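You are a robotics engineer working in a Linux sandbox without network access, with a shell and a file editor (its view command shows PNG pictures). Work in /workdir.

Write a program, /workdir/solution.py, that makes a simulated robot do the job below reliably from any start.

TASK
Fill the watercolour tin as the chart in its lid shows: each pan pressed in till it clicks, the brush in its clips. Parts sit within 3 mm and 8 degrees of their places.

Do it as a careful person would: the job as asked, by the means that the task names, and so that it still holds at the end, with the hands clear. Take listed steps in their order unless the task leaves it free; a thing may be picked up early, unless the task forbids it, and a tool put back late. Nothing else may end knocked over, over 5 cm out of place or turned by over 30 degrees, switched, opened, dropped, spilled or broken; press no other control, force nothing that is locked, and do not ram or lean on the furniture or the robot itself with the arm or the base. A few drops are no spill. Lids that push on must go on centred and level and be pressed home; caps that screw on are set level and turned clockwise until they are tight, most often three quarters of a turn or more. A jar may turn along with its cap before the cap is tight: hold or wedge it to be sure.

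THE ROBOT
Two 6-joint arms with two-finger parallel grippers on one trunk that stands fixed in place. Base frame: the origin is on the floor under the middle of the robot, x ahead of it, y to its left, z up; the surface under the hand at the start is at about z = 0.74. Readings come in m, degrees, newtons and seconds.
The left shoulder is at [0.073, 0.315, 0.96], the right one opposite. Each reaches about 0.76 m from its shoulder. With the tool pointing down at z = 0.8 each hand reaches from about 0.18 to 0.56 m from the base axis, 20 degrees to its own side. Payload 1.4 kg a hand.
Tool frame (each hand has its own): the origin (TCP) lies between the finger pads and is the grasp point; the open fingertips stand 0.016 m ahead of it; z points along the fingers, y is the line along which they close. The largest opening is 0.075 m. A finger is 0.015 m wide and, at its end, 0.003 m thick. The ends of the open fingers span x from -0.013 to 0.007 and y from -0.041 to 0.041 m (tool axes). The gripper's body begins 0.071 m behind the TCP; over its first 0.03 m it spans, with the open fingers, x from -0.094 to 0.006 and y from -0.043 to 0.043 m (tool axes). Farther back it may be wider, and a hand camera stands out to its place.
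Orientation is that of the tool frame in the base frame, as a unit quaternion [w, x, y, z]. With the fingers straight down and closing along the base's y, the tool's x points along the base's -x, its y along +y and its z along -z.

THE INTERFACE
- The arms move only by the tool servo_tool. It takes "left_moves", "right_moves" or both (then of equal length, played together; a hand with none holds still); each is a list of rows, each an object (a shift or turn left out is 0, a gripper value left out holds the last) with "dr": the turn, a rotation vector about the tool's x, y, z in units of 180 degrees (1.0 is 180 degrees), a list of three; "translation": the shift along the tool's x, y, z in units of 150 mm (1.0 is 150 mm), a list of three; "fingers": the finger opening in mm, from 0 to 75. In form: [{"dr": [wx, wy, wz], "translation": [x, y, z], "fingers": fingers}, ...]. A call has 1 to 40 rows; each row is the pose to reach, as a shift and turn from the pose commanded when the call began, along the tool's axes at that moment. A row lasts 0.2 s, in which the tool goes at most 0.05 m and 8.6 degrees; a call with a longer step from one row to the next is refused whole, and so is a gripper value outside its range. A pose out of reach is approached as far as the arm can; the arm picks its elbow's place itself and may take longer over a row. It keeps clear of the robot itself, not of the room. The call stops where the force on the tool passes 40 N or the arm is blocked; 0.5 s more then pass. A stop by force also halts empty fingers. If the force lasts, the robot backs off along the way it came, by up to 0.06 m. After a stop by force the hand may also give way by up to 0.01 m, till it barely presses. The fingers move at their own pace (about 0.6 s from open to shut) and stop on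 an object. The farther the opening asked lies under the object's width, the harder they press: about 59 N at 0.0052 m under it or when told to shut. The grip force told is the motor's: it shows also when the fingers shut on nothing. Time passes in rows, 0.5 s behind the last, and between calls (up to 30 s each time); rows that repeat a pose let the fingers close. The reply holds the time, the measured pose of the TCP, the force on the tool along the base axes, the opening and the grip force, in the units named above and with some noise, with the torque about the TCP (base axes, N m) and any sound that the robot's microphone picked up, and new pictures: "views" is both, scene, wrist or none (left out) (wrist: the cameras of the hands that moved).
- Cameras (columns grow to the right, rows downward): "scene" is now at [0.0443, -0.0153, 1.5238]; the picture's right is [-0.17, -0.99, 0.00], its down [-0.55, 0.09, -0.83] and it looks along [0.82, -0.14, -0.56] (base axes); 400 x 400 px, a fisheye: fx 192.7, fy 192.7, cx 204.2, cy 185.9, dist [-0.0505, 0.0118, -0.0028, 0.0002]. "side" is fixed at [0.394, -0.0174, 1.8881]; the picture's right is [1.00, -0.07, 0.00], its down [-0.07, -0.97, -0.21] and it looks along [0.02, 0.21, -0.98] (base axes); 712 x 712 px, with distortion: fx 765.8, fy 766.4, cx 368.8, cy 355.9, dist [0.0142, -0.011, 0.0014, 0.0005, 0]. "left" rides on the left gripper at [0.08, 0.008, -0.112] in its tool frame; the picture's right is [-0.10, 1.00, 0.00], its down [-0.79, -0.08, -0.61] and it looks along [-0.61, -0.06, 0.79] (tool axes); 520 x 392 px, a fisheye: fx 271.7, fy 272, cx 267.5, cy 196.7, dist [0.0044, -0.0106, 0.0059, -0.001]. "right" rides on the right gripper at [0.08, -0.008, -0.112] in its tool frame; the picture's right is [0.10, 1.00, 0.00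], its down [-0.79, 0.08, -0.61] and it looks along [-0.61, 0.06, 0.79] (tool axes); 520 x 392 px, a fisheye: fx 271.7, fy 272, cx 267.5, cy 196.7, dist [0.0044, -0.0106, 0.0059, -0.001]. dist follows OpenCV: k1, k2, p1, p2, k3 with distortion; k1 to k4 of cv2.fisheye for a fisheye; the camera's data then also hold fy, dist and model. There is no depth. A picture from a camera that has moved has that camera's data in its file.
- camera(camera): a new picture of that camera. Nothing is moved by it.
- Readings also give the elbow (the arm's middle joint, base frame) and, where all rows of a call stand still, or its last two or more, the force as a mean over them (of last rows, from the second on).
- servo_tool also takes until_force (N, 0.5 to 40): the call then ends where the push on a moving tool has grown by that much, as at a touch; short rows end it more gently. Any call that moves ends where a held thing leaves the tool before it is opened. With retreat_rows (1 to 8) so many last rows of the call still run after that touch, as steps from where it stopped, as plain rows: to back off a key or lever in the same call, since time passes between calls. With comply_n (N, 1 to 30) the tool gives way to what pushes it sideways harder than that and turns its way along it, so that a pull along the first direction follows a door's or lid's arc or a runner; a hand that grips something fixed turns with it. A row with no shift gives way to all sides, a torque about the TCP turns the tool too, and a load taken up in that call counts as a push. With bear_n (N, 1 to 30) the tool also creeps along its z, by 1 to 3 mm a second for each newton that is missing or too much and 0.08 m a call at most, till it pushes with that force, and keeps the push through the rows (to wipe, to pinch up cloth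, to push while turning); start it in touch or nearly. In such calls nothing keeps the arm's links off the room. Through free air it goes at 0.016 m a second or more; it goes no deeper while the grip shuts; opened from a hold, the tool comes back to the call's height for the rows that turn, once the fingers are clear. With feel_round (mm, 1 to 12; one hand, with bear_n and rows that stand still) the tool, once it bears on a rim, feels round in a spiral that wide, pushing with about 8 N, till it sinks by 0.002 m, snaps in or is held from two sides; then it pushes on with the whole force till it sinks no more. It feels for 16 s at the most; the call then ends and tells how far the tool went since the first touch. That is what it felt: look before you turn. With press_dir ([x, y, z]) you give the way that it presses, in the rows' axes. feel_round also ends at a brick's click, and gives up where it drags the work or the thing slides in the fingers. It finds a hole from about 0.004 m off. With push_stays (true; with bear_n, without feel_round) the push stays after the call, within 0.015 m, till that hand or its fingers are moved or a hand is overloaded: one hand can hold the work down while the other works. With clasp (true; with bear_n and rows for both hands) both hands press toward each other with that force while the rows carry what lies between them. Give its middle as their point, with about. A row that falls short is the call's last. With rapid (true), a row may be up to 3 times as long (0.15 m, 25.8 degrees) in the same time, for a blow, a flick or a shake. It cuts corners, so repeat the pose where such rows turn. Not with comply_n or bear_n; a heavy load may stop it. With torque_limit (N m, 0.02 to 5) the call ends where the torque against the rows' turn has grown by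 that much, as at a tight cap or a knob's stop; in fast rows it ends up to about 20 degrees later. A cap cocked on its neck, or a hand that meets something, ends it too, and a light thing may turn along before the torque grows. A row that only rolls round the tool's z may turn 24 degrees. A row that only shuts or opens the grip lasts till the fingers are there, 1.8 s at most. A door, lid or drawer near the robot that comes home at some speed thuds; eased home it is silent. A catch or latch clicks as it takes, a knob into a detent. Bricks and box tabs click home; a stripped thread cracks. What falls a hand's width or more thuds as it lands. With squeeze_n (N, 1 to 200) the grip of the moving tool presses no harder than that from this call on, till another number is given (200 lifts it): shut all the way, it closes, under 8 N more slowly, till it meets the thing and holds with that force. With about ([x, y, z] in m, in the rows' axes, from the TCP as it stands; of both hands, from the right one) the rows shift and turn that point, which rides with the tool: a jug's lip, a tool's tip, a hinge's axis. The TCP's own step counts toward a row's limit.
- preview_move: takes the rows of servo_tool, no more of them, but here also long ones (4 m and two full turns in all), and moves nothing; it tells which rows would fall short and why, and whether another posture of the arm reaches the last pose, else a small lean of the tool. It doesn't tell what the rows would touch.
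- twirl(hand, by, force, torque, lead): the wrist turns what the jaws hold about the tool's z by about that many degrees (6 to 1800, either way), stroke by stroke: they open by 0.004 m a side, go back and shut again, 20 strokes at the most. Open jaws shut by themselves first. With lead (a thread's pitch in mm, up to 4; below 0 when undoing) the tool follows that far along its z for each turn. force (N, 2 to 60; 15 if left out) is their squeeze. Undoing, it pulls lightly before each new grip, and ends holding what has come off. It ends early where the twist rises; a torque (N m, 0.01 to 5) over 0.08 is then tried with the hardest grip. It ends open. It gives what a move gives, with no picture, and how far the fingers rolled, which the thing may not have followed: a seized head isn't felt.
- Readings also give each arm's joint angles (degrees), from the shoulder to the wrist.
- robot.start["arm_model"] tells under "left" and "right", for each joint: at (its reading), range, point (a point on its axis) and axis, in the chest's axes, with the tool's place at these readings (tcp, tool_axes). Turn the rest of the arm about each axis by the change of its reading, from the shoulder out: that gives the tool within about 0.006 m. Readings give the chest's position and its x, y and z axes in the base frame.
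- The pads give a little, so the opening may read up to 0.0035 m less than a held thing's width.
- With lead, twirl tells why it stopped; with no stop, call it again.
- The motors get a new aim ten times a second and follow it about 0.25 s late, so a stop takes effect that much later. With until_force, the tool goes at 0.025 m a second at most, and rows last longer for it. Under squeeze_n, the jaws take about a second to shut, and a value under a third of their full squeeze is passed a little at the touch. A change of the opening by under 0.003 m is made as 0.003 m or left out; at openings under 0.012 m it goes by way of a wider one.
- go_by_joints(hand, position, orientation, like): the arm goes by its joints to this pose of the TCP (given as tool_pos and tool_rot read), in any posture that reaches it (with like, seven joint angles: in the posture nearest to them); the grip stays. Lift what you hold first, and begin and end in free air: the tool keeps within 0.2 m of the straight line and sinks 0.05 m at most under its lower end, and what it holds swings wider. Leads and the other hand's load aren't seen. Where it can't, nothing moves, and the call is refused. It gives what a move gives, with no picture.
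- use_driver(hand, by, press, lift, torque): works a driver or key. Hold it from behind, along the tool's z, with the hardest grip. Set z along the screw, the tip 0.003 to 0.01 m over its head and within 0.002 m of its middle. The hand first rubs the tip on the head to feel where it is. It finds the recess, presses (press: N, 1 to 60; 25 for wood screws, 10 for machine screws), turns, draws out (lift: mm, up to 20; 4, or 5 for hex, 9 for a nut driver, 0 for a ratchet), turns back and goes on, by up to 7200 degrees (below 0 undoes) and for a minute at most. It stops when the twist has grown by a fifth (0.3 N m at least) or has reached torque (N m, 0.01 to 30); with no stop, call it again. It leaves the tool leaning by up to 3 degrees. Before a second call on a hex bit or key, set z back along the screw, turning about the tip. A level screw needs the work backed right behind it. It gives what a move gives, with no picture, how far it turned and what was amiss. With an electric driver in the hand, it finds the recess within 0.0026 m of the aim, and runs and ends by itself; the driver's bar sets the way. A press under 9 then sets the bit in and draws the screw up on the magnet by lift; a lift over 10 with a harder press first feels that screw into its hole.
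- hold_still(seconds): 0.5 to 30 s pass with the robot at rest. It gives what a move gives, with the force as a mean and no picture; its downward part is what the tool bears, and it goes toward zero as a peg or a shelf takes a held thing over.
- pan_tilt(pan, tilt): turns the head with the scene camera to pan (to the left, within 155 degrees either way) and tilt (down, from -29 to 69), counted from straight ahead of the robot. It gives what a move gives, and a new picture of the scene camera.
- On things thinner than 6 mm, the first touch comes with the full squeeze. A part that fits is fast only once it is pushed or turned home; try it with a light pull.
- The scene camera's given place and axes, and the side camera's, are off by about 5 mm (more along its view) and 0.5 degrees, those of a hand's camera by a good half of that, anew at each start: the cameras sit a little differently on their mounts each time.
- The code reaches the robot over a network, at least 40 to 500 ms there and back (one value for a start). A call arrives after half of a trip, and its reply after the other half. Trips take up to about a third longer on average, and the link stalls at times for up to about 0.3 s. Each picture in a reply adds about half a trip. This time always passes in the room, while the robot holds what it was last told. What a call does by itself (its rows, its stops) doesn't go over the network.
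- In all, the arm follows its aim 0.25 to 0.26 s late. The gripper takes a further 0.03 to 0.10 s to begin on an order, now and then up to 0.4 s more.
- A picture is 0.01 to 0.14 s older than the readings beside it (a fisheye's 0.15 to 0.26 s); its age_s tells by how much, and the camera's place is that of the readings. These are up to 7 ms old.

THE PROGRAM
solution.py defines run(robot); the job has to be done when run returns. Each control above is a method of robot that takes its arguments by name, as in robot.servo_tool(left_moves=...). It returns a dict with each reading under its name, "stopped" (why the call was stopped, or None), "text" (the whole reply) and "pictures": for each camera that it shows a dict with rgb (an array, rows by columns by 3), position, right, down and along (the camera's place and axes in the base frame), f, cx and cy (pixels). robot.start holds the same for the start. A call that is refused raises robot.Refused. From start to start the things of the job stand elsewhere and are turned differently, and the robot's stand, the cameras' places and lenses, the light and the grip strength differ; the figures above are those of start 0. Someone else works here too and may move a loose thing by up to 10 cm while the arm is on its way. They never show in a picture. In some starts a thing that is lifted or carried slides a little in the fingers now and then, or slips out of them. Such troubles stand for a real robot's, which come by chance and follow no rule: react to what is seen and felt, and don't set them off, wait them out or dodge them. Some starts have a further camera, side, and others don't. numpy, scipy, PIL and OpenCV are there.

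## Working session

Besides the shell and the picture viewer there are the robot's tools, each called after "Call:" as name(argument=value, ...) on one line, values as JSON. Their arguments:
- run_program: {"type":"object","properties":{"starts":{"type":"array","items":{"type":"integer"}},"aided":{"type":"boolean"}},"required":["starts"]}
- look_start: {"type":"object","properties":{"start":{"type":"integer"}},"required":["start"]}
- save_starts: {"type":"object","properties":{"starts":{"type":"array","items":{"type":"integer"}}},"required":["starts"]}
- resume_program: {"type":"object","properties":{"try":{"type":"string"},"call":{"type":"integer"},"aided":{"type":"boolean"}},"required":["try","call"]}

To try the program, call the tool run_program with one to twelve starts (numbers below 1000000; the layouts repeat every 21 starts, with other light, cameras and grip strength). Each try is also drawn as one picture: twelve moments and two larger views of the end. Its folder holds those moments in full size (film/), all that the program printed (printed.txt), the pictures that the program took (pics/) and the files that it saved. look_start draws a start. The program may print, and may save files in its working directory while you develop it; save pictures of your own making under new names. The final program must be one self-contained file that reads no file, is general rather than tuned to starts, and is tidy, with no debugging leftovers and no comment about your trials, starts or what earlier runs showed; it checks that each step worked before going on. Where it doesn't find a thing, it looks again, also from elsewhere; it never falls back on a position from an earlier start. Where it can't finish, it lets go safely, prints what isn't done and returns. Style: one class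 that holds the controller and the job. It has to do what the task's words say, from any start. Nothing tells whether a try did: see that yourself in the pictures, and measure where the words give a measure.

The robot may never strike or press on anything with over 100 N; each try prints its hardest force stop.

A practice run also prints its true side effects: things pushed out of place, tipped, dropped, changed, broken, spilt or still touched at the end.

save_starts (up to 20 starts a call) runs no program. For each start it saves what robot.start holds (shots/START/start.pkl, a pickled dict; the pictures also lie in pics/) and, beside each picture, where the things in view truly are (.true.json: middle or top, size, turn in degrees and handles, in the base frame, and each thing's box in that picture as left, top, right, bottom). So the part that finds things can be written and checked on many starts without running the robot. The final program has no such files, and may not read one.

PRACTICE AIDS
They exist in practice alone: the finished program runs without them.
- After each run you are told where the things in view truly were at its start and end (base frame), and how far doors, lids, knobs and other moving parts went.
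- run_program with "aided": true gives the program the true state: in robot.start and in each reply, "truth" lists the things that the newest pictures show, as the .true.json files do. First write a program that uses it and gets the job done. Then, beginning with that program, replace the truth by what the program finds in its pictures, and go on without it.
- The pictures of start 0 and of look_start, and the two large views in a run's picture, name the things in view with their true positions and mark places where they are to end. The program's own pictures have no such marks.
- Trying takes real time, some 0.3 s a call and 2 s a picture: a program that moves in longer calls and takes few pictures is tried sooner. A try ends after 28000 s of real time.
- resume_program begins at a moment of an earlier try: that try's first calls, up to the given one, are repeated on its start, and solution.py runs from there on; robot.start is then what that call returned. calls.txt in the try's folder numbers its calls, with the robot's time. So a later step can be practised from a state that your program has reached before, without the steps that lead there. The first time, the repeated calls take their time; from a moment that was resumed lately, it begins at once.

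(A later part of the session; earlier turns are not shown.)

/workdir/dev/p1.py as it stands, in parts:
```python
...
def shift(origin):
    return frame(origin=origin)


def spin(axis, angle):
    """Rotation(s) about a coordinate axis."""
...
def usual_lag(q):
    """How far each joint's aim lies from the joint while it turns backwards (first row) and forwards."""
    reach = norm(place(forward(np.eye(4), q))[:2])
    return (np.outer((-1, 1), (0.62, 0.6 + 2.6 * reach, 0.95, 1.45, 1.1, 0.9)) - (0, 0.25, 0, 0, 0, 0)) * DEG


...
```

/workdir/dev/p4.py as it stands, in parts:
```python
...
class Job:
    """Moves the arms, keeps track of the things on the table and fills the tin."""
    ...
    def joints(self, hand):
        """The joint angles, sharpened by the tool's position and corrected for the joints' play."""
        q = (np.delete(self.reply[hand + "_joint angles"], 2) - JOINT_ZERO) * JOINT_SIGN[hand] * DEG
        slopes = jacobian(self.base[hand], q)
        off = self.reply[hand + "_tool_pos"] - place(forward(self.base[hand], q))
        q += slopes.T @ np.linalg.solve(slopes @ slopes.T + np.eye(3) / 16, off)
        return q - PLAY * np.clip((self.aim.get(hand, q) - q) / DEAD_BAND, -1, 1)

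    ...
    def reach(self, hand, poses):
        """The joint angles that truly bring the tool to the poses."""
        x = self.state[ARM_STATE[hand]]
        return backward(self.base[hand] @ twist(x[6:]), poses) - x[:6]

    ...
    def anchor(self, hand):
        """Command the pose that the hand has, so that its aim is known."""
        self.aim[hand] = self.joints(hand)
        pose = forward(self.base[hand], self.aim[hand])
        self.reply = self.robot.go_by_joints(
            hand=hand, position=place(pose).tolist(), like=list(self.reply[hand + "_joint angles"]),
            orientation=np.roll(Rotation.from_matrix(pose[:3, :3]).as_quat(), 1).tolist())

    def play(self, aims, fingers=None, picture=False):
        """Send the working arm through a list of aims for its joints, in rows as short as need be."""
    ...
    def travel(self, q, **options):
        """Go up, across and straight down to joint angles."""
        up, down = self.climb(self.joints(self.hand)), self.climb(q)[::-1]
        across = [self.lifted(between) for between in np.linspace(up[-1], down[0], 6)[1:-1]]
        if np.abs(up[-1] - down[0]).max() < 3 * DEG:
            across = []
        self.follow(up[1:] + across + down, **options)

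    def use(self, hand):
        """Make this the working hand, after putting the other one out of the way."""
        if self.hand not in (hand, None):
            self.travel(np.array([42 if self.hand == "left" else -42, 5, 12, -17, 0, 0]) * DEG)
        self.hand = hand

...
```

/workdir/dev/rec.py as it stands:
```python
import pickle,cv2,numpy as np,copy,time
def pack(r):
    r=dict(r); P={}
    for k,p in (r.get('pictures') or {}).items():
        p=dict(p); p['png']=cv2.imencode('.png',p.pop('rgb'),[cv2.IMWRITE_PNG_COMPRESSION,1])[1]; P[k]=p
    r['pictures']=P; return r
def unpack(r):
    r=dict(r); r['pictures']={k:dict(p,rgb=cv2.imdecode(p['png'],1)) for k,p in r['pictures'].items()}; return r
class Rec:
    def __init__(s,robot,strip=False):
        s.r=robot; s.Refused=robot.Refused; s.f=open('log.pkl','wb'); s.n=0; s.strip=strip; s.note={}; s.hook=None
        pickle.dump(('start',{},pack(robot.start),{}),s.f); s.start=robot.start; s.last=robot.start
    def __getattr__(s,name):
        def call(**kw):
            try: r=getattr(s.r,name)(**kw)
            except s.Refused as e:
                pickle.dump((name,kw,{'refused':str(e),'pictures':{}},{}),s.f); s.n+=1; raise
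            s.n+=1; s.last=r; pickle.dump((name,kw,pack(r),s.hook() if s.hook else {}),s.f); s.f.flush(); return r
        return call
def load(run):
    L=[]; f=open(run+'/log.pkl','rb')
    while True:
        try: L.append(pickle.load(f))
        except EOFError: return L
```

```bash
cd /workdir; ls runs | tail -3; wc runs/020_start*/dbg.txt; head -150 runs/020_start29/dbg.txt | cut -c1-200
```

```text
019_start0
020_start29
020_start30
  493  5114 25670 runs/020_start29/dbg.txt
  382  3637 18297 runs/020_start30/dbg.txt
  875  8751 43967 total
 10   tin moved [-7.1 -1.3  0. ]
 26 edge 0.651 tin [424.1 -66.3  71.4] chart [0 1 2 3 4 5 6 7] 8.37751025788182 cpu 19
 26 left [ 0.1  0.7  0.4  0.1 -0.9 -1.2  0.2 -1.   0.   2.   0.6  1.2]
 26 right [ 0.1  0.7  0.1  1.8  0.2  0.2 -0.3 -0.9  0.   7.2 -0.3 -0.1]
 26 pur6:32(572,-218) blu5:27(419,81) bro4:19(519,-325) pin5:26(518,-254) tur5:29(525,98) ora2:6(474,-276) yel4:21(469,141) red2:16(545,143) gre3:24(543,201) bla2:12(450,201) brush [ 425.8 -279.3  762
 26 FETCH gamboge pan t=117
 26   plan left final 3.4 pitch 20 w 30 [-51.6  72.5 -53.8 -30.6 -16.6 -54.1]
 27   plan left final 3.9 pitch 20 w 30 [-51.6  74.5 -57.9 -28.8 -16.5 -53.4]
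 28   meas err [ 2.2 -2.2  0.9] tilt 0/0 rel [ 1.9 -3.8 44.5] misfit 0.099
 29   step 12 [-2.4  0.1 -1.7] [0.3 0.1 0.1] 
 29   meas err [ 1.7 -0.5 -1.8] tilt 0/0 rel [ 6.7  1.4 30.4] misfit 0.194
 30   step 0 [ 2.7 -1.8  2.6] [ 0.3 -0.5 -0.2] 
 30 Trying again: a pan is not where it was
 30 RECOVER
 32 FETCH crimson pan t=138
 32   plan left final 2.0 pitch 15 w 30 [-49.1  68.9 -46.9 -30.6 -12.8 -56.8]
 33   stock [445.3 128.6 992.6] ['yel(470,143)']
 33   plan left final 2.0 pitch 15 w 30 [-49.1  68.9 -46.9 -30.6 -12.8 -56.8]
 34   meas err [ 1.9 -0.8  0.1] tilt 0/0 rel [ 2.4 -7.7 42.5] misfit 0.059
 35   step 12 [-1.1  0.8 -0.7] [-0.4 -0.1  0. ] 
 35   meas err [ 1.9  0.4 -1.8] tilt 0/0 rel [ 5.6 -0.  30.4] misfit 0.055
 36   step 0 [-1.6  0.7 -2.4] [ 0.1  0.3 -0.1] 
 36   meas err [ 1.5  1.2 -1.1] tilt 0/0 rel [ 1.4 -0.5 14.7] misfit 0.089
 37   step 0 [-0.  -0.3 -1.2] [-0.1  0.   0.2] 
 37   meas err [2.7 0.8 0.3] tilt 0/0 rel [ 1.7 -0.6 15.2] misfit 0.085
 38   step 0 [ 1.5 -0.9 -1. ] [-0.5 -0.5  0.1] 
 38   meas err [2.9 0.1 1.1] tilt 0/0 rel [ 3.8  0.8 15.3] misfit 0.089
 39   step 0 [-1.   0.6 -1.2] [-0.1 -0.1 -0.1] 
 39   meas err [2.1 0.2 0.8] tilt 0/0 rel [ 3.1 -0.6 16.5] misfit 0.095
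 40   held [ 3.1  0.  16.5] gap 0.0288
 40   plan left final 1.6 pitch 15 w 30 [-49.   69.  -47.  -30.6 -12.9 -56.9]
 41   plan left final 1.5 pitch 15 w 30 [-48.9  68.  -44.9 -31.3 -13.1 -57.8]
 43   step 8 [-1.4 -0.4 -2.2] [0.4 0.  0.2] true [ 0.  -1.9  6. ] yaw 1 tilt 1
 44   step 1 [ 3.7 -3.3  4.3] [ 1.4 -0.6  0.3] 
 45    F [-0.5, 0.7, 10.7] press 0.771
 46    F [-2.5, 3.0, 16.4] press 0.7696
 47    F [-3.4, 3.2, 20.8] press 0.7684
 48    F [-3.5, 3.6, 26.1] press 0.7675
 49    F [-1.9, 2.5, 2.0] press 0.7731
 50   left crimson pan
 50 FETCH cobalt pan t=184
 50   plan left final 1.2 pitch 5 w 30 [-47.9  68.5 -45.5 -26.1  -4.3 -59.4]
 51   plan left final 1.2 pitch 5 w 30 [-47.9  68.4 -45.3 -26.2  -4.3 -59.4]
 52 Trying again: a pan is not where it was
 52 RECOVER
 54 FETCH viridian pan t=199
 54   plan left final 1.2 pitch 10 w 30 [-44.1  61.5 -32.  -34.4  -8.9 -62.9]
 55   plan left final 1.2 pitch 10 w 30 [-44.1  61.5 -32.  -34.4  -8.9 -62.9]
 56   meas err [ 2.1 -0.1 -0.8] tilt 0/0 rel [-0.6 -6.7 43.8] misfit 0.032
 57   step 12 [-1.  -0.4 -0.5] [-0.3  0.3  0.1] 
 57   meas err [ 0.6  0.3 -0. ] tilt 0/0 rel [ 4.3  0.9 27.9] misfit 0.029
 58   step 0 [ 5.2 -1.5  2.9] [ 0.2  0.9 -0.2] 
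 58   meas err [ 0.5 -0.  -0.4] tilt 0/0 rel [ 6.1  4.6 19.8] misfit 0.027
 59   step 0 [ 1.6 -0.1  1.4] [-0.6  0.6 -0.1] 
 59   meas err [ 0.9  0.1 -0.6] tilt 0/0 rel [ 3.5  0.9 18.6] misfit 0.036
 60   step 0 [-1.4  1.2  0. ] [-1.1  0.1  0.2] 
 60   meas err [ 0.8  0.4 -0.2] tilt 0/0 rel [ 2.2 -1.4 16.8] misfit 0.045
 61   step 0 [ 2.7 -0.3  0.7] [-0.3  0.6  0.1] 
 61   meas err [1.2 0.5 0.5] tilt 0/0 rel [ 3.8  1.9 17. ] misfit 0.033
 62   held [ 3.8  0.  17. ] gap 0.0288
 62   plan left final 1.0 pitch 11 w 30 [-44.1  60.9 -30.9 -35.5  -9.4 -63.1]
 63   plan left final 1.0 pitch 11 w 30 [-44.   60.7 -30.6 -35.5  -9.4 -63.3]
 65   step 8 [-2.4  1.2 -2.4] [-0.  -0.5 -0.1] true [ 0.1 -0.3  6. ] yaw 0 tilt 1
 66   step 8 [ 0.4  0.1 -0.5] [-0.3 -0.2 -0.1] true [-0.2  0.7  7. ] yaw 0 tilt 1
 67   step 8 [-3.3  3.4 -1.2] [ 0.5 -1.   0.4] true [2.9 3.9 7. ] yaw 1 tilt 1
 68   step 8 [-0.9  0.2 -0.4] [-0.2 -0.7  0. ] true [1.7 1.3 8. ] yaw 1 tilt 1
 69   step 8 [ 1.3  0.2 -0.1] [-0.6 -0.5  0.1] true [ 0.4 -1.2  8. ] yaw 0 tilt 1
 70   step 1 [ 1.7 -3.   2.1] [-1.  -0.3 -0.3] 
 71    F [-3.9, 3.6, 11.1] press 0.7708
 72    F [-5.6, 4.5, 15.9] press 0.7693
 73    F [-4.2, 3.3, 22.0] press 0.7687
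 74    F [-2.0, 0.5, 25.0] press 0.7663
 75    F [-1.9, 1.2, 3.0] press 0.7723
 76   left viridian pan
 76 FETCH lampblack pan t=252
 76   plan left final 1.0 pitch 5 w 30 [-41.   59.6 -27.8 -34.2  -4.5 -66.2]
 77   tin moved [-0.6  5.4  0. ]
 77   stock [452.9 282.  997.6] ['blu(419,78)']
 77   plan left final 1.0 pitch 5 w 30 [-40.5  58.6 -25.9 -35.   -4.5 -67.1]
 78   meas err [ 1.7 -0.3 -1. ] tilt 0/0 rel [-0.5  9.  44.3] misfit 0.069
 79   step 12 [-0.4  1.3 -0.8] [-1.1  0.3  0.2] 
 79   meas err [ 0.1  0.1 -0.7] tilt 0/0 rel [ 1.7 -1.5 27.8] misfit 0.121
 80   step 0 [0.1 0.3 0.2] [-0.6  0.2  0. ] 
 80   meas err [-0.8  1.   1.4] tilt 0/0 rel [ 2.2 -1.  14.9] misfit 0.184
 81   step 0 [-1.6  0.6 -1.4] [-0.  0.  0.] 
 81   meas err [-0.6  1.2  1.7] tilt 0/0 rel [ 1.2  1.8 15.3] misfit 0.158
 82   step 0 [ 0.8 -0.6 -0.7] [-0.6  0.  -0.1] 
 82   meas err [-0.6  1.6  3.3] tilt 0/0 rel [ 2.5 -0.7 14.5] misfit 0.180
 83   step 0 [0.9 0.  0.5] [-0.8 -0.1  0.1] 
 83   meas err [-0.6  2.3  3.5] tilt 0/0 rel [ 2.4 -0.9 17.2] misfit 0.171
 84   held [ 2.4  0.  17.2] gap 0.0288
 84   plan left final 0.9 pitch 5 w 30 [-40.8  57.9 -24.5 -36.4  -4.1 -66.8]
 85   plan left final 0.9 pitch 5 w 30 [-41.   58.4 -25.5 -35.9  -4.1 -66.4]
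 87   step 8 [-1.2  2.3 -2. ] [0.2 0.1 0. ] true [-0.4 -1.5  2. ] yaw -1 tilt 0
 88   step 8 [ 0.6  0.8 -1.2] [ 0.1  0.3 -0.1] true [ 0.2 -0.2  2. ] yaw 0 tilt 0
 89   step 8 [ 0.7  2.  -1.8] [ 0.3  0.3 -0. ] true [ 0.2 -0.2  2. ] yaw 0 tilt 0
 90   step 8 [ 0.4  0.9 -1.2] [ 0.2  0.4 -0. ] true [ 0.2 -0.2  3. ] yaw 0 tilt 0
 91   step 8 [ 1.3  2.5 -0.9] [0.3 0.4 0.1] true [ 0.2 -0.2  3. ] yaw 0 tilt 0
 92   step 8 [-0.  -1.3 -0.1] [ 0.3  1.3 -0.1] true [-2.   0.1  4. ] yaw 0 tilt 1
 93   step 1 [0.7 2.1 2.9] [0.6 0.8 0.1] 
 94    F [-1.3, 1.6, 12.1] press 0.7721
 95    heard snap
 95    F [-1.2, 0.9, 17.3] press 0.77
 96    F [0.3, -0.6, 2.8] press 0.7731
 97   DONE lampblack pan
 97 FETCH cadmium pan t=306
 97   plan right final 0.9 pitch 5 w 30 [ 32.   40.3   8.9 -55.    3.7  39.4]
 99   meas err [ 0.4  1.1 -1. ] tilt 0/0 rel [ -9.7  -4.  136.3] misfit 0.071
 99   plan right final 0.6 pitch 5 w 30 [ 32.   40.3   8.9 -55.    3.7  39.4]
100   meas err [ 2.1 -0.1  0.3] tilt 0/0 rel [ 3.7 11.4 41.6] misfit 0.049
101   step 12 [-0.4 -0.3 -1.6] [-1.2  0.3  0.1] 
101   meas err [0.8 0.7 1.6] tilt 0/0 rel [ 3.7 -1.1 25.9] misfit 0.068
102   step 0 [ 4.  -0.3  1.9] [-1.7  0.1 -0. ] 
102   meas err [0.9 0.5 0.9] tilt 0/0 rel [ 1.9 -4.  19.4] misfit 0.065
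102 Trying again: the thing looks different from close by
102 RECOVER
104 FETCH mauve pan t=332
104   plan right final 2.5 pitch 5 w 19 [ 30.2  46.   -1.7 -49.5  -3.2 -48.6]
105   stock [ 564.1 -295.1  994.3] ['yel(601,-299)']
105   plan right final 2.4 pitch 5 w 19 [ 30.1  46.   -1.7 -49.6  -3.2 -48.5]
106   meas err [ 2.1  1.3 -0.2] tilt 0/0 rel [  0.7 -13.2  36.3] misfit 0.042
107   step 12 [-0.5  0.9 -0.9] [ 0.6 -0.5  0.1] 
107   meas err [0.5 0.8 1.8] tilt 0/0 rel [ 4.   1.3 25.8] misfit 0.038
108   step 0 [ 1.4 -0.1  1.7] [ 0.2 -0.4  0. ] 
108   meas err [0.4 0.6 1.6] tilt 0/0 rel [ 1.8  1.5 18.8] misfit 0.044
109   step 0 [0.3 0.  1.8] [ 0.3 -0.1  0. ] 
109   meas err [0.2 0.7 1.5] tilt 0/0 rel [ 1.8  0.6 18.8] misfit 0.040
110   step 0 [ 1.1 -0.7  1.7] [ 0.3 -0.2 -0.2] 
110   meas err [0.7 0.3 1. ] tilt 0/0 rel [ 1.6  0.6 19.1] misfit 0.041
111   step 0 [ 0.6 -0.8  2. ] [ 0.3 -0.1 -0.2] 
111   meas err [ 0.6 -0.1  0.8] tilt 0/0 rel [ 1.5  0.7 19.2] misfit 0.044
112   held [ 1.5  0.  19.2] gap 0.0177
112   plan right final 0.6 pitch 5 w 19 [ 30.3  45.5  -1.5 -49.4  -3.6 -48.9]
113   plan right final 0.6 pitch 5 w 19 [ 30.4  45.4  -1.2 -49.5  -3.5 -48.7]
115   step 8 [-0.8 -0.3 -0.3] [ 0.2 -0.   0.1] true [ 1.3 -1.2  8. ] yaw 0 tilt 1
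116   step 8 [-0.6 -1.5  0.3] [ 0.  -0.3 -0.1] true [-1.6  1.1  7. ] yaw 0 tilt 1
117   step 8 [1.8 1.3 0. ] [ 0.4  0.4 -0. ] true [ 2.2 -0.8  7. ] yaw 0 tilt 1
118   step 8 [ 1.1  0.4 -0.6] [ 0.6 -0.1  0.1] true [ 0.3 -1.5  7. ] yaw 0 tilt 1
119   step 8 [-2.2 -1.5  0.4] [-0.  -0.5  0. ] true [-2.8  1.7  8. ] yaw 0 tilt 1
120   step 8 [-0.1  0.1 -0.1] [-0.   0.1 -0.1] true [0.6 0.7 8. ] yaw 0 tilt 1
121   step 1 [ 1.6 -0.1  0.9] [ 0.4 -0.1 -0.1] 
122    F [-3.3, -2.2, 10.0] press 0.7702
123    heard snap
123    F [-1.1, 0.3, 14.8] press 0.7685
124    F [-2.0, -0.8, 1.4] press 0.7713
125   DONE mauve pan
125 FETCH umber pan t=386
125   plan right final 0.8 pitch 5 w 30 [ 40.4  58.3 -25.7 -39.2   3.2  31.3]
126   plan right final 0.8 pitch 5 w 30 [ 40.4  58.3 -25.6 -39.2   3.2  31.3]
127   meas err [ 3.6  0.3 -1.2] tilt 0/0 rel [-8.2 -0.6 42.1] misfit 0.099
```

View /workdir/runs/020_start29/film.png

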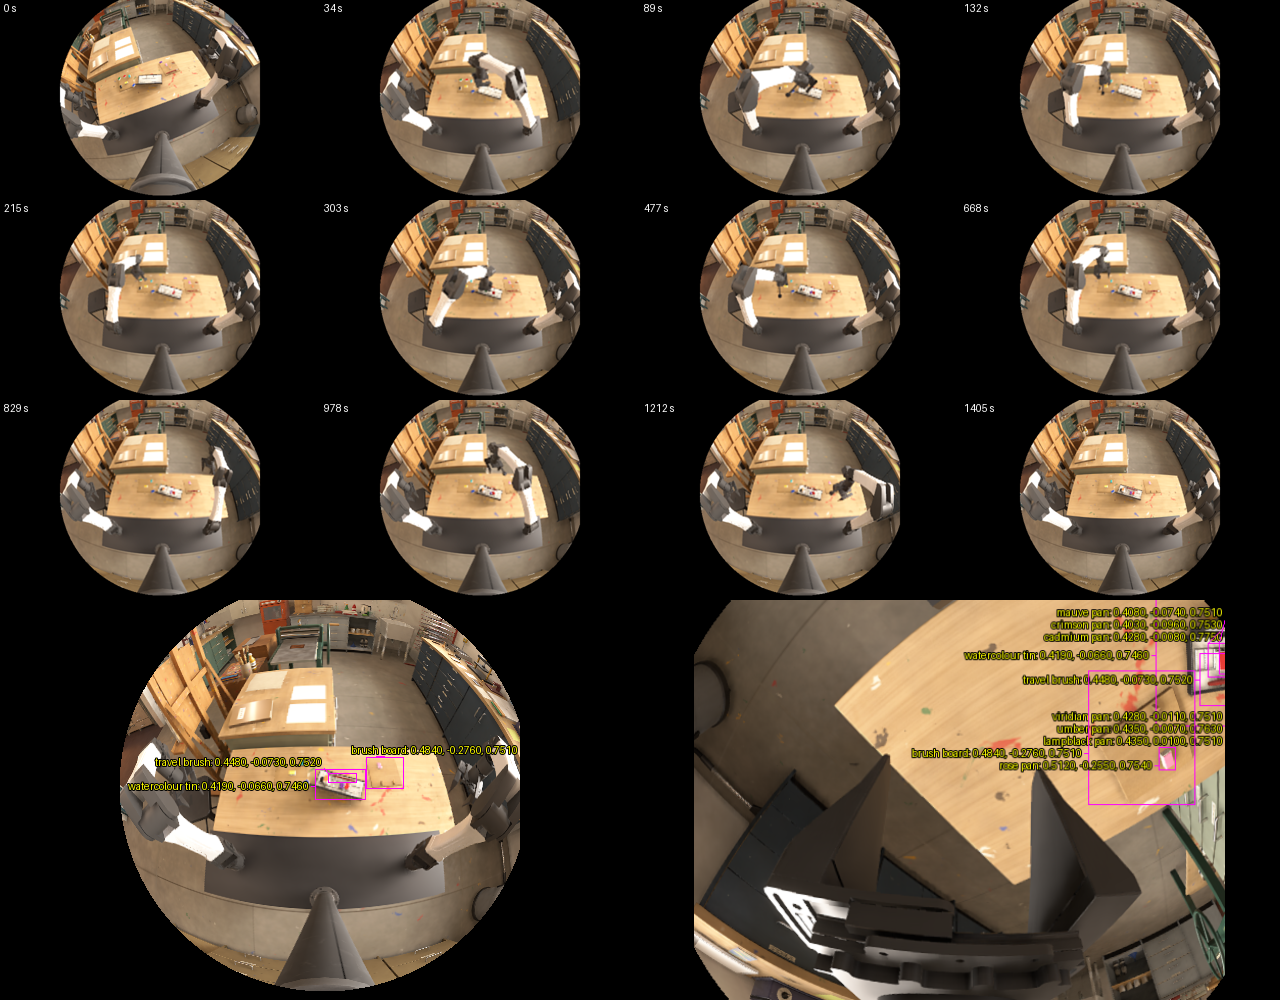

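```bash
cd /workdir; grep -v "plan\| F \[" runs/020_start29/dbg.txt | sed -n 103,260p | cut -c1-120
```

```text
118   step 8 [ 1.1  0.4 -0.6] [ 0.6 -0.1  0.1] true [ 0.3 -1.5  7. ] yaw 0 tilt 1
119   step 8 [-2.2 -1.5  0.4] [-0.  -0.5  0. ] true [-2.8  1.7  8. ] yaw 0 tilt 1
120   step 8 [-0.1  0.1 -0.1] [-0.   0.1 -0.1] true [0.6 0.7 8. ] yaw 0 tilt 1
121   step 1 [ 1.6 -0.1  0.9] [ 0.4 -0.1 -0.1] 
123    heard snap
125   DONE mauve pan
125 FETCH umber pan t=386
127   meas err [ 3.6  0.3 -1.2] tilt 0/0 rel [-8.2 -0.6 42.1] misfit 0.099
128   step 12 [ 2.8  0.5 -0.2] [ 1.  -1.1 -0.1] 
128   meas err [ 2.4  0.  -0.8] tilt 0/0 rel [ 6.9 -0.6 27.8] misfit 0.077
129   step 0 [ 3.7 -0.3  1.8] [ 1.  -0.7  0. ] 
129   meas err [ 2.2 -0.8 -0.5] tilt 0/0 rel [ 5.7 -0.1 18. ] misfit 0.103
130   step 0 [-1.1 -0.3  0.8] [0.5 0.4 0.3] 
130   meas err [ 1.3  0.4 -0.8] tilt 0/0 rel [ 1.5  1.4 18.1] misfit 0.090
131   step 0 [-1.1 -0.2 -1.3] [ 1.   0.6 -0.1] 
131   meas err [ 1.3 -0.3  0.1] tilt 0/0 rel [ 0.5 -0.6 14.7] misfit 0.093
132   step 0 [-0.1  0.  -0.9] [ 0.9  0.5 -0.1] 
132   meas err [ 2.2 -0.5  1.3] tilt 0/0 rel [ 0.6 -0.2 14.9] misfit 0.100
133   held [ 0.6  0.  14.9] gap 0.0291
136   step 8 [-4.  -1.7  3.6] [-0.7  0.7  0.2] true [-2.4  1.2 12. ] yaw 0 tilt 1
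137   step 8 [-1.7 -1.4  3.8] [-0.8  0.2 -0. ] true [-2.4  1.2 12. ] yaw 0 tilt 1
138   step 8 [-0.8 -2.3  3.5] [-0.7  0.2 -0.2] true [-2.4  1.2 12. ] yaw 0 tilt 1
139   step 8 [-0.9 -2.3  3.2] [-0.6  0.2 -0.1] true [-2.4  1.2 12. ] yaw 0 tilt 1
140   step 8 [-1.8 -0.8  3.6] [-0.7  0.1  0.3] true [-1.5  1.5 12. ] yaw 0 tilt 1
141   step 8 [-1.3 -0.9  3.5] [-0.7  0.1  0. ] true [-1.2  0.6 12. ] yaw 0 tilt 1
142   step 1 [-1.2  0.1  9.9] [-0.5  0.2  0. ] 
148   left umber pan
148 FETCH cadmium pan t=440
148 Trying again: there is no way to take the thing to its place
148 RECOVER
150 FETCH umber pan t=444
151   meas err [  38.8 -264.3   -9.6] tilt 0/0 rel [  3.2  -0.2 135.3] misfit 0.108
152   meas err [  40.7 -264.5   -8.8] tilt 0/0 rel [ 5.2 14.4 39.8] misfit 0.049
152 Trying again: the thing looks different from close by
152 RECOVER
154 FETCH crimson pan t=460
154 Trying again: there is no way to take the thing to its place
154 RECOVER
156 FETCH gamboge pan t=463
159   meas err [ 2.  -2.3  2.4] tilt 13/0 rel [ 6.6 -1.2 41.5] misfit 0.134
160   step 12 [-1.1  1.  -1.6] [1.  0.7 0.2] 
160   meas err [-0.3 -1.9 -0.9] tilt 0/0 rel [11.8  2.2 28.7] misfit 0.158
161   step 0 [-2.9  2.  -1.5] [ 0.1 -0.3 -0. ] 
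161   meas err [ 2.6 -0.2 -3.2] tilt 13/0 rel [-1.1 -0.7 20.1] misfit 0.168
162   step 0 [ 1.1 -1.2  2.3] [-0.   0.3 -0.3] 
162 Trying again: a pan is not where it was
162 RECOVER
164 FETCH cobalt pan t=497
165   stock [347.4  40.6 998.4] ['yel(468,143)']
166 Trying again: a pan is not where it was
166 RECOVER
168 FETCH gamboge pan t=510
169   stock [386.6 144.9 998.8] ['blu(419,79)']
170   meas err [ 1.2 -2.6  2.6] tilt 14/0 rel [ 6.7  0.7 41.1] misfit 0.119
171   step 12 [-2.8  0.6 -2.3] [ 0.2  0.4 -0.2] 
171   meas err [ 1.9 -1.5 -1.3] tilt 14/0 rel [ 8.   2.8 30.7] misfit 0.202
172   step 0 [-0.2 -0.8 -0.2] [ 0.2  0.8 -0.1] 
172   meas err [ 1.2 -0.2 -1.6] tilt 6/0 rel [ 4.4  2.  16.9] misfit 0.179
173   step 0 [-1.   2.  -0.5] [-0.1 -0.2  0.1] 
173   meas err [ 1.9  0.4 -1.5] tilt 0/0 rel [ 2.4 -1.6 17.6] misfit 0.166
174   step 0 [-2.4  0.6 -0.5] [-0.3  0.1 -0.2] 
174   meas err [ 1.7 -0.3 -2. ] tilt 0/0 rel [ 2.1 -1.5 18. ] misfit 0.179
175   step 0 [ 1.3 -0.1  0.7] [ 0.1  0.8 -0. ] 
175 Trying again: a pan is not where it was
175 RECOVER
177 FETCH cobalt pan t=539
178   tin moved [-3.2  2.6  0. ]
178   stock [348.5  39.4 998.7] ['yel(467,143)']
179   meas err [ 1.  -1.8  2.4] tilt 0/0 rel [-6.4 -1.7 44.6] misfit 0.064
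179 Trying again: the thing looks different from close by
179 RECOVER
181 FETCH cadmium pan t=551
183   meas err [-0.9  1.2  0.6] tilt 0/0 rel [ -8.5  -4.9 134.4] misfit 0.068
184   meas err [1.9 0.2 0.9] tilt 0/0 rel [ 3.7 10.9 43.3] misfit 0.050
185   step 12 [ 0.3 -0.4  0.6] [-0.6  0.4 -0. ] 
185   meas err [-0.2  0.   1. ] tilt 0/0 rel [ 3.1 -2.5 29.4] misfit 0.050
185 Trying again: the thing looks different from close by
185 RECOVER
187 FETCH umber pan t=571
188   meas err [  38.  -263.6   -8.3] tilt 0/0 rel [ -0.1   2.7 135.4] misfit 0.093
189   meas err [  40.9 -263.5   -8.5] tilt 0/0 rel [ 3.2 10.7 44.5] misfit 0.047
190   step 12 [ 0.7 -0.8  0.2] [-1.5  0.6 -0.2] 
190   meas err [  39.  -263.4   -7.5] tilt 0/0 rel [ 3.7 -2.9 27.9] misfit 0.049
191   step 0 [ 0.9  0.8 -0.1] [-0.8  0.2 -0.1] 
191   meas err [  38.5 -262.8   -7.9] tilt 0/0 rel [ 1.5 -1.3 17.2] misfit 0.062
192   step 0 [-0.9  0.1  0.8] [-0.3  0.3 -0.1] 
192   meas err [  38.6 -263.2   -7.7] tilt 0/0 rel [ 1.2  1.  17.6] misfit 0.069
193   step 0 [0.9 0.1 0.1] [-0.7  0.3  0.2] 
193   meas err [  38.6 -263.1   -7.7] tilt 0/0 rel [ 1.7 -1.  17. ] misfit 0.061
194   held [ 1.7  0.  17. ] gap 0.0288
197   step 8 [-8.1 -5.6 16.3] [-0.2 -0.8 -0.5] true [ 0.4 -1.  12. ] yaw 0 tilt 1
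198   step 8 [-1.9 -2.7 17.7] [-0.1 -0.5 -0.5] true [ 3.8 -5.2 12. ] yaw 0 tilt 0
199   step 8 [-1.8 -2.  17. ] [ 0.1 -0.4  0.1] true [ 3.8 -5.2 12. ] yaw 1 tilt 0
200   step 8 [-1.2 -2.  17.3] [ 0.2 -0.3  0.1] true [ 4.2 -6.1 12. ] yaw 0 tilt 0
201   step 8 [-0.7 -2.  16.9] [ 0.1 -0.3  0.1] true [ 3.2 -6.4 11. ] yaw 0 tilt 0
202   step 8 [ 0.4 -1.9 16.9] [ 0.2 -0.2 -0. ] true [ 3.2 -6.4 11. ] yaw 0 tilt 0
203   step 1 [ 0.6 -1.1 23.6] [ 0.2 -0.3  0. ] 
207   left umber pan
207 FETCH cadmium pan t=623
207 Trying again: there is no way to take the thing to its place
207 RECOVER
209 FETCH gamboge pan t=626
212   meas err [ 1.2 -1.9  3.1] tilt 12/0 rel [ 1.6  4.9 40.8] misfit 0.102
213   step 12 [-3.3  0.6 -2. ] [ 0.  -0.2 -0.2] 
213   meas err [ 0.5 -2.2 -0.7] tilt 12/0 rel [ 7.8  1.7 30.9] misfit 0.191
214   step 0 [ 0.3 -0.3 -0. ] [ 0.2 -0.1  0.1] 
214 Trying again: a pan is not where it was
214 RECOVER
216 FETCH cobalt pan t=652
217   stock [ 348.8   40.3 1001. ] ['yel(470,144)']
218 Trying again: a pan is not where it was
218 RECOVER
220 FETCH gamboge pan t=664
221   stock [388.7 146.2 999.5] ['blu(419,79)']
222   meas err [ 3.2 -3.1  2. ] tilt 13/0 rel [ 5.1 -3.8 42.9] misfit 0.118
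223   step 12 [-2.5  0.8 -0.9] [0.1 0.2 0.1] 
223 Trying again: a pan is not where it was
223 RECOVER
225 FETCH cobalt pan t=680
226   stock [347.8  40.9 997.7] ['yel(468,143)']
227   meas err [ 1.3 -3.1  2.7] tilt 0/0 rel [-6.4 -3.8 41.1] misfit 0.070
227 Trying again: the thing looks different from close by
227 RECOVER
229 FETCH cadmium pan t=693
229 Trying again: there is no way to take the thing to its place
229 RECOVER
231 FETCH gamboge pan t=696
233   meas err [ 0.5 -2.7  3.9] tilt 12/0 rel [ 4.9 -1.7 39.7] misfit 0.134
234   step 12 [-2.9  1.4 -3.7] [0.5 0.2 0. ] 
234 Trying again: a pan is not where it was
234 RECOVER
236 FETCH cobalt pan t=712
237   stock [ 346.3   40.3 1000.6] ['yel(468,143)']
238 Trying again: a pan is not where it was
238 RECOVER
240 FETCH cadmium pan t=725
240 Trying again: there is no way to take the thing to its place
240 RECOVER
242 FETCH gamboge pan t=728
243   stock [387.3 144.1 999.8] ['blu(419,79)']
244   meas err [ 1.6 -2.2  3.1] tilt 15/0 rel [ 5.3 -0.2 39.2] misfit 0.128
245   step 12 [-2.6  0.9 -2.3] [ 0.1  0.3 -0.1] 
245   meas err [ 2.1 -1.4 -0.8] tilt 15/0 rel [ 8.3  2.3 30.6] misfit 0.199
246   step 0 [ 0.8 -1.2  0.8] [ 0.3  0.8 -0.1] 
246   meas err [ 3.8 -0.5 -1.7] tilt 15/0 rel [ 4.   2.3 19. ] misfit 0.209
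247   step 0 [-0.3 -0.6  0.5] [-0.2  1.  -0.2] 
247 Trying again: a pan is not where it was
247 RECOVER
249 FETCH cobalt pan t=748
250   stock [348.1  40.6 998.8] ['yel(470,145)']
251   meas err [-0.3 -2.1  0.1] tilt 0/0 rel [-2.6  1.6 43.3] misfit 0.073
251 Trying again: the thing looks different from close by
251 RECOVER
253 FETCH cadmium pan t=761
253 Trying again: there is no way to take the thing to its place
253 RECOVER
257   stock [ 465.5 -252.   976.5] []
258   stock [ 457.7 -390.9  983.3] ['yel(508,-592)']
```

```bash
cd /workdir; cat > dev/a1.py <<'E'
import sys; sys.path.insert(0,'/workdir/dev')
from p4 import *
import rec
np.set_printoptions(suppress=True,linewidth=220,precision=2,sign=' ')
L=rec.load(sys.argv[1]); a,b=map(int,sys.argv[2:4])
j=Job.__new__(Job); j.base={h:shift(np.add(L[0][2]['chest position'],at)) for h,at in SHOULDER.items()}; j.aim={}
prev=None
for n in range(a,b):
    name,kw,r,nt=L[n]; h=nt['hand']; j.reply=r; q=j.joints(h)
    aim=L[n+1][3]['qc'][h]
    if prev is not None: print(n,nt['tag'][:3],len(kw.get(h+'_moves',[])),'dq',(q-prev)/DEG,'lag',(aim-q)/DEG)
    prev=q
E
python dev/a1.py runs/020_start29 54 71;python dev/a1.py runs/020_start29 105 122
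```

```text
55 fet 14 dq [ 21.58  31.37 -53.2   21.53  -4.41 -14.8 ] lag [-0.12  1.24 -0.17  0.41 -1.08 -0.74]
56 fet 15 dq [ -4.11  -2.45  25.38 -25.76   8.5    3.81] lag [-0.3   1.54  0.34 -1.36  0.94  0.65]
57 fet 7 dq [ 0.17  2.9  -2.29 -1.18  0.49 -0.1 ] lag [-0.02  1.2  -0.33 -2.    1.2  -0.93]
58 fet 6 dq [-0.01  0.97  0.01 -1.77  0.09 -0.3 ] lag [ 0.03  1.73  0.15 -0.73  1.15 -0.75]
59 fet 5 dq [-0.04  0.22 -0.    0.88  0.22 -0.  ] lag [ 0.03  1.73  0.15  1.54  0.94  0.08]
60 fet 5 dq [ 0.08  0.18  0.01  0.42 -0.41 -0.2 ] lag [-0.09  1.64  0.14  1.08 -0.88 -0.92]
61 fet 5 dq [ 0.02 -0.25  0.03 -1.    0.01  0.4 ] lag [ 0.03 -1.97  0.12 -0.82 -1.11  0.67]
62 fet 1 dq [-0.02 -0.02 -0.01  0.01 -0.01 -0.  ] lag [ 0.04 -1.95  0.12 -0.83 -1.11  0.67]
63 del 30 dq [ -36.77   -3.98  -21.51   28.88   -8.99 -112.99] lag [-0.24  1.01 -0.22  0.6  -1.14 -0.91]
64 del 15 dq [  3.28   0.17  23.87 -26.02  -9.8   -5.9 ] lag [ 0.66  1.42 -0.02 -0.76 -1.04 -0.97]
65 del 7 dq [-0.22  2.88 -1.59 -1.97  0.7   0.2 ] lag [ 0.02  1.63 -1.56 -1.11  1.14  0.89]
66 del 5 dq [ 0.09 -0.15 -0.32  0.65 -0.   -0.01] lag [-0.1  -2.31  0.2   1.06  1.36  1.19]
67 del 5 dq [ 0.05 -0.03  0.03  0.95  0.38  0.51] lag [ 0.   -2.32 -0.19  0.45  1.24  0.81]
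68 del 5 dq [-0.03 -0.03 -0.04 -0.83 -0.37 -0.21] lag [ 0.03 -2.32 -0.1  -1.37 -0.92 -0.9 ]
69 del 5 dq [ 0.07 -0.06  0.03 -0.5  -0.11 -0.2 ] lag [-0.08 -2.29 -0.17 -1.09 -0.93 -0.91]
70 del 5 dq [-0.07  0.65  0.   -0.87  0.01 -0.3 ] lag [ 0.11  1.85 -0.15 -0.72 -1.08 -0.84]
106 fet 15 dq [ -2.13   5.01  14.28 -15.33   5.19   5.51] lag [-0.29  1.21 -0.51 -1.29  0.77  0.78]
107 fet 8 dq [ 0.2   1.   -0.07 -3.27  0.4   0.69] lag [-0.06  1.49  0.09 -1.39  0.88  0.82]
108 fet 6 dq [ 0.01  0.84  0.1  -0.82 -0.7  -0.3 ] lag [ 0.02  1.81 -0.11 -1.13 -0.9  -0.85]
109 fet 5 dq [-0.02  0.01 -0.    0.49  0.39 -0.1 ] lag [ 0.01  1.89  0.01  1.21  0.9  -0.88]
110 fet 5 dq [-0.06  0.14 -0.23 -0.2   0.01  0.  ] lag [ 0.06  2.03  0.23 -1.36  0.97  0.06]
111 fet 5 dq [-0.07  0.01  0.    0.    0.01  0.1 ] lag [ 0.04  2.23 -0.01 -1.35  1.15  0.97]
112 fet 1 dq [ 0.02 -0.01 -0.02  0.28  0.07  0.1 ] lag [ 0.02  2.24  0.01 -1.63  1.08  0.86]
113 del 26 dq [  16.76  -27.98   21.72    6.62   -5.67 -127.01] lag [ 0.46 -2.28  0.87 -0.85 -0.69 -1.21]
114 del 15 dq [  1.96   2.75  19.1  -24.93  -4.12  -4.1 ] lag [ 0.2   1.03  0.61 -0.91 -0.63 -0.61]
115 del 8 dq [-0.09  2.36  0.04 -3.35  0.11  0.31] lag [-0.01  1.37 -0.06 -1.38 -0.    0.71]
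116 del 5 dq [-0.09 -0.08 -0.01  0.98 -0.2  -0.2 ] lag [ 0.09 -0.23  0.01  1.   -0.95 -0.87]
117 del 5 dq [-0.1  -0.13 -0.02 -0.91  0.6  -0.  ] lag [ 0.05 -1.89  0.02 -0.9   0.73 -0.89]
118 del 5 dq [ 0.05 -0.01 -0.02  0.49 -0.78  0.1 ] lag [-0.07 -1.95  0.02  1.46 -0.69 -0.1 ]
119 del 5 dq [ 0.04 -0.1   0.01  0.81  0.38  0.01] lag [-0.01 -1.97 -0.01  0.77  0.9  -0.12]
120 del 5 dq [-0.08  0.17  0.07 -0.91  0.41 -0.  ] lag [ 0.08  1.38 -0.07 -1.05  0.6  -0.06]
121 del 6 dq [-0.08  0.93  0.02 -0.9  -0.59 -0.  ] lag [ 0.04  1.53 -0.02 -0.92 -0.68 -0.06]
```

```bash
cd /workdir; cat > dev/e1.py <<'E'
from p4 import *
import rec,pickle
def run(robot):
    j=Job(robot); rng=np.random.default_rng(0); out=[]
    for h in j.base: j.anchor(h)
    j.use('left'); h='left'
    q0=j.reach(h,shift((0.46,0.1,0.83))@spin(2,0.2)@DOWN@spin(1,-10*DEG))
    j.travel(q0); rest=j.joints(h)
    for joints in ([3,4,5],[0,2],[1]):
      m=np.zeros(6); m[joints]=1
      L=usual_lag(q0); mid=L.mean(0); half=(L[1]-L[0])/2
      sc=1 if 3 in joints else 0.4
      for prof in [('ramp',1,1),('ramp',2,1),('ramp',2,2),('ramp',2,5),('ramp',1,5),('ramp',1,12),('ramp',3.5,2),('dith',1.5,10),('dith',1.0,20)]:
        for rep in range(6):
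            now=j.joints(h); tgt=np.where(m,rest+rng.normal(0,.5*sc,6)*DEG,now); s=1 if rep%2 else -1
            if prof[0]=='ramp':
                back=tgt+mid-s*m*(half+prof[1]*sc*DEG); end=tgt+mid+s*m*half; ready=tgt+mid+s*m*(0.6*half-prof[1]*sc*DEG)
                aims=[back]*3+[ready]*2+list(np.linspace(ready,end,prof[2]+1)[1:])+[end]
            else:
                amp=np.linspace(1,-0.3,prof[2]); aims=[tgt+mid+s*m*(-1)**k*(half+a*prof[1]*sc*DEG) for k,a in enumerate(amp) for _ in range(2)][:39]+[tgt+mid]
            j.play(aims); out.append((joints,prof,s,(j.joints(h)-tgt)/DEG))
    pickle.dump(out,open('e1.pkl','wb'))
E
cat > solution.py <<'E'
import sys,os; sys.path.insert(0,'/workdir/dev'); os.environ['OPENBLAS_NUM_THREADS']='1'
import e1
def run(robot): e1.run(robot)
E
```

```text
(no output)
```

Call:
run_program(starts=[29,30], aided=true)

```text
start 29: the program ran to its end; ended at 578 s after 165 calls; force stops 0; side effects: none; picture: runs/021_start29/film.png
truly, at the start (base frame, m): watercolour tin middle [0.425, -0.067, 0.746], turned 71.0 degrees; travel brush middle [0.426, -0.28, 0.762], turned -86.0 degrees; gamboge pan middle [0.47, 0.143, 0.754], turned 5.0 degrees; cadmium pan middle [0.473, -0.277, 0.754], turned -92.0 degrees; crimson pan middle [0.545, 0.145, 0.754], turned -154.0 degrees; mauve pan middle [0.569, -0.221, 0.746], turned -176.0 degrees; cobalt pan middle [0.42, 0.081, 0.754], turned 37.0 degrees; viridian pan middle [0.543, 0.202, 0.754], turned -136.0 degrees; umber pan middle [0.518, -0.326, 0.754], turned 4.0 degrees; lampblack pan middle [0.451, 0.2, 0.754], turned -90.0 degrees; brush board middle [0.488, -0.276, 0.751], turned -86.0 degrees; rose pan middle [0.516, -0.254, 0.754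], turned -86.0 degrees; pan board middle [0.488, 0.15, 0.744], turned -90.0 degrees
truly, at the end (base frame, m): watercolour tin middle [0.425, -0.067, 0.746], turned 71.0 degrees; travel brush middle [0.426, -0.28, 0.762], turned -86.0 degrees; gamboge pan middle [0.504, 0.195, 0.754], turned 20.0 degrees; cadmium pan middle [0.473, -0.277, 0.754], turned -92.0 degrees; crimson pan middle [0.545, 0.145, 0.754], turned -154.0 degrees; mauve pan middle [0.569, -0.221, 0.746], turned -176.0 degrees; cobalt pan middle [0.42, 0.081, 0.754], turned 37.0 degrees; viridian pan middle [0.543, 0.202, 0.754], turned -136.0 degrees; umber pan middle [0.518, -0.326, 0.754], turned 4.0 degrees; lampblack pan middle [0.451, 0.2, 0.754], turned -90.0 degrees; pan board middle [0.488, 0.15, 0.744], turned -90.0 degrees; turquoise pan middle [0.525, 0.1, 0.754], turned -90.0 degrees; watercolour tin lid middle [0.358, -0.044, 0.795], turned to 112.0 degrees (shut 0.0, open 112.0); etching paper middle [0.77, 0.09, 0.85], its own corners [[0.695, -0.005, 0.85], [0.845, -0.005, 0.85], [0.845, 0.185, 0.85], [0.695, 0.185, 0.85]], 100% lying open; rose pan middle [0.516, -0.254, 0.754], turned -86.0 degrees; brush board middle [0.488, -0.276, 0.751], turned -86.0 degrees
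truly, parts that move: watercolour tin lid turns from 0 (shut) to 112 (open) degrees: 112 at the start, 112 to 112 on the way, 112 at the end

start 30: the program ran to its end; ended at 590 s after 165 calls; force stops 0; side effects: none; picture: runs/021_start30/film.png
truly, at the start (base frame, m): watercolour tin middle [0.432, -0.07, 0.746], turned 96.0 degrees; travel brush middle [0.426, -0.27, 0.762], turned -90.0 degrees; gamboge pan middle [0.568, 0.153, 0.754], turned 151.0 degrees; cadmium pan middle [0.465, -0.254, 0.754], turned 84.0 degrees; crimson pan middle [0.527, 0.223, 0.746], turned -100.0 degrees; mauve pan middle [0.552, -0.332, 0.754], turned 33.0 degrees; cobalt pan middle [0.42, 0.073, 0.752], turned -15.0 degrees; viridian pan middle [0.536, 0.186, 0.754], turned -99.0 degrees; umber pan middle [0.493, -0.311, 0.754], turned -21.0 degrees; lampblack pan middle [0.469, 0.16, 0.754], turned -170.0 degrees; watercolour tin lid middle [0.362, -0.078, 0.795], turned to 112.0 degrees (shut 0.0, open 112.0); brush board middle [0.488, -0.27, 0.751], turned -90.0 degrees; rose pan middle [0.518, -0.251, 0.754], turned -90.0 degrees; turquoise pan middle [0.52, 0.087, 0.754], turned -99.0 degrees; pan board middle [0.492, 0.143, 0.744], turned -99.0 degrees
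truly, at the end (base frame, m): watercolour tin middle [0.432, -0.07, 0.746], turned 96.0 degrees; travel brush middle [0.426, -0.27, 0.762], turned -90.0 degrees; gamboge pan middle [0.568, 0.153, 0.754], turned 151.0 degrees; cadmium pan middle [0.465, -0.254, 0.754], turned 84.0 degrees; crimson pan middle [0.527, 0.223, 0.746], turned -100.0 degrees; mauve pan middle [0.552, -0.332, 0.754], turned 33.0 degrees; cobalt pan middle [0.42, 0.073, 0.752], turned -15.0 degrees; viridian pan middle [0.536, 0.186, 0.754], turned -99.0 degrees; umber pan middle [0.493, -0.311, 0.754], turned -21.0 degrees; lampblack pan middle [0.469, 0.16, 0.754], turned -170.0 degrees; pan board middle [0.492, 0.143, 0.744], turned -99.0 degrees; turquoise pan middle [0.52, 0.087, 0.754], turned -99.0 degrees; watercolour tin lid middle [0.362, -0.078, 0.795], turned to 112.0 degrees (shut 0.0, open 112.0); brush board middle [0.488, -0.27, 0.751], turned -90.0 degrees; rose pan middle [0.518, -0.251, 0.754], turned -90.0 degrees; etching paper middle [0.77, 0.09, 0.85], its own corners [[0.695, -0.005, 0.85], [0.845, -0.005, 0.85], [0.845, 0.185, 0.85], [0.695, 0.185, 0.85]], 100% lying open
truly, parts that move: watercolour tin lid turns from 0 (shut) to 112 (open) degrees: 112 at the start, 112 to 112 on the way, 112 at the end
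```

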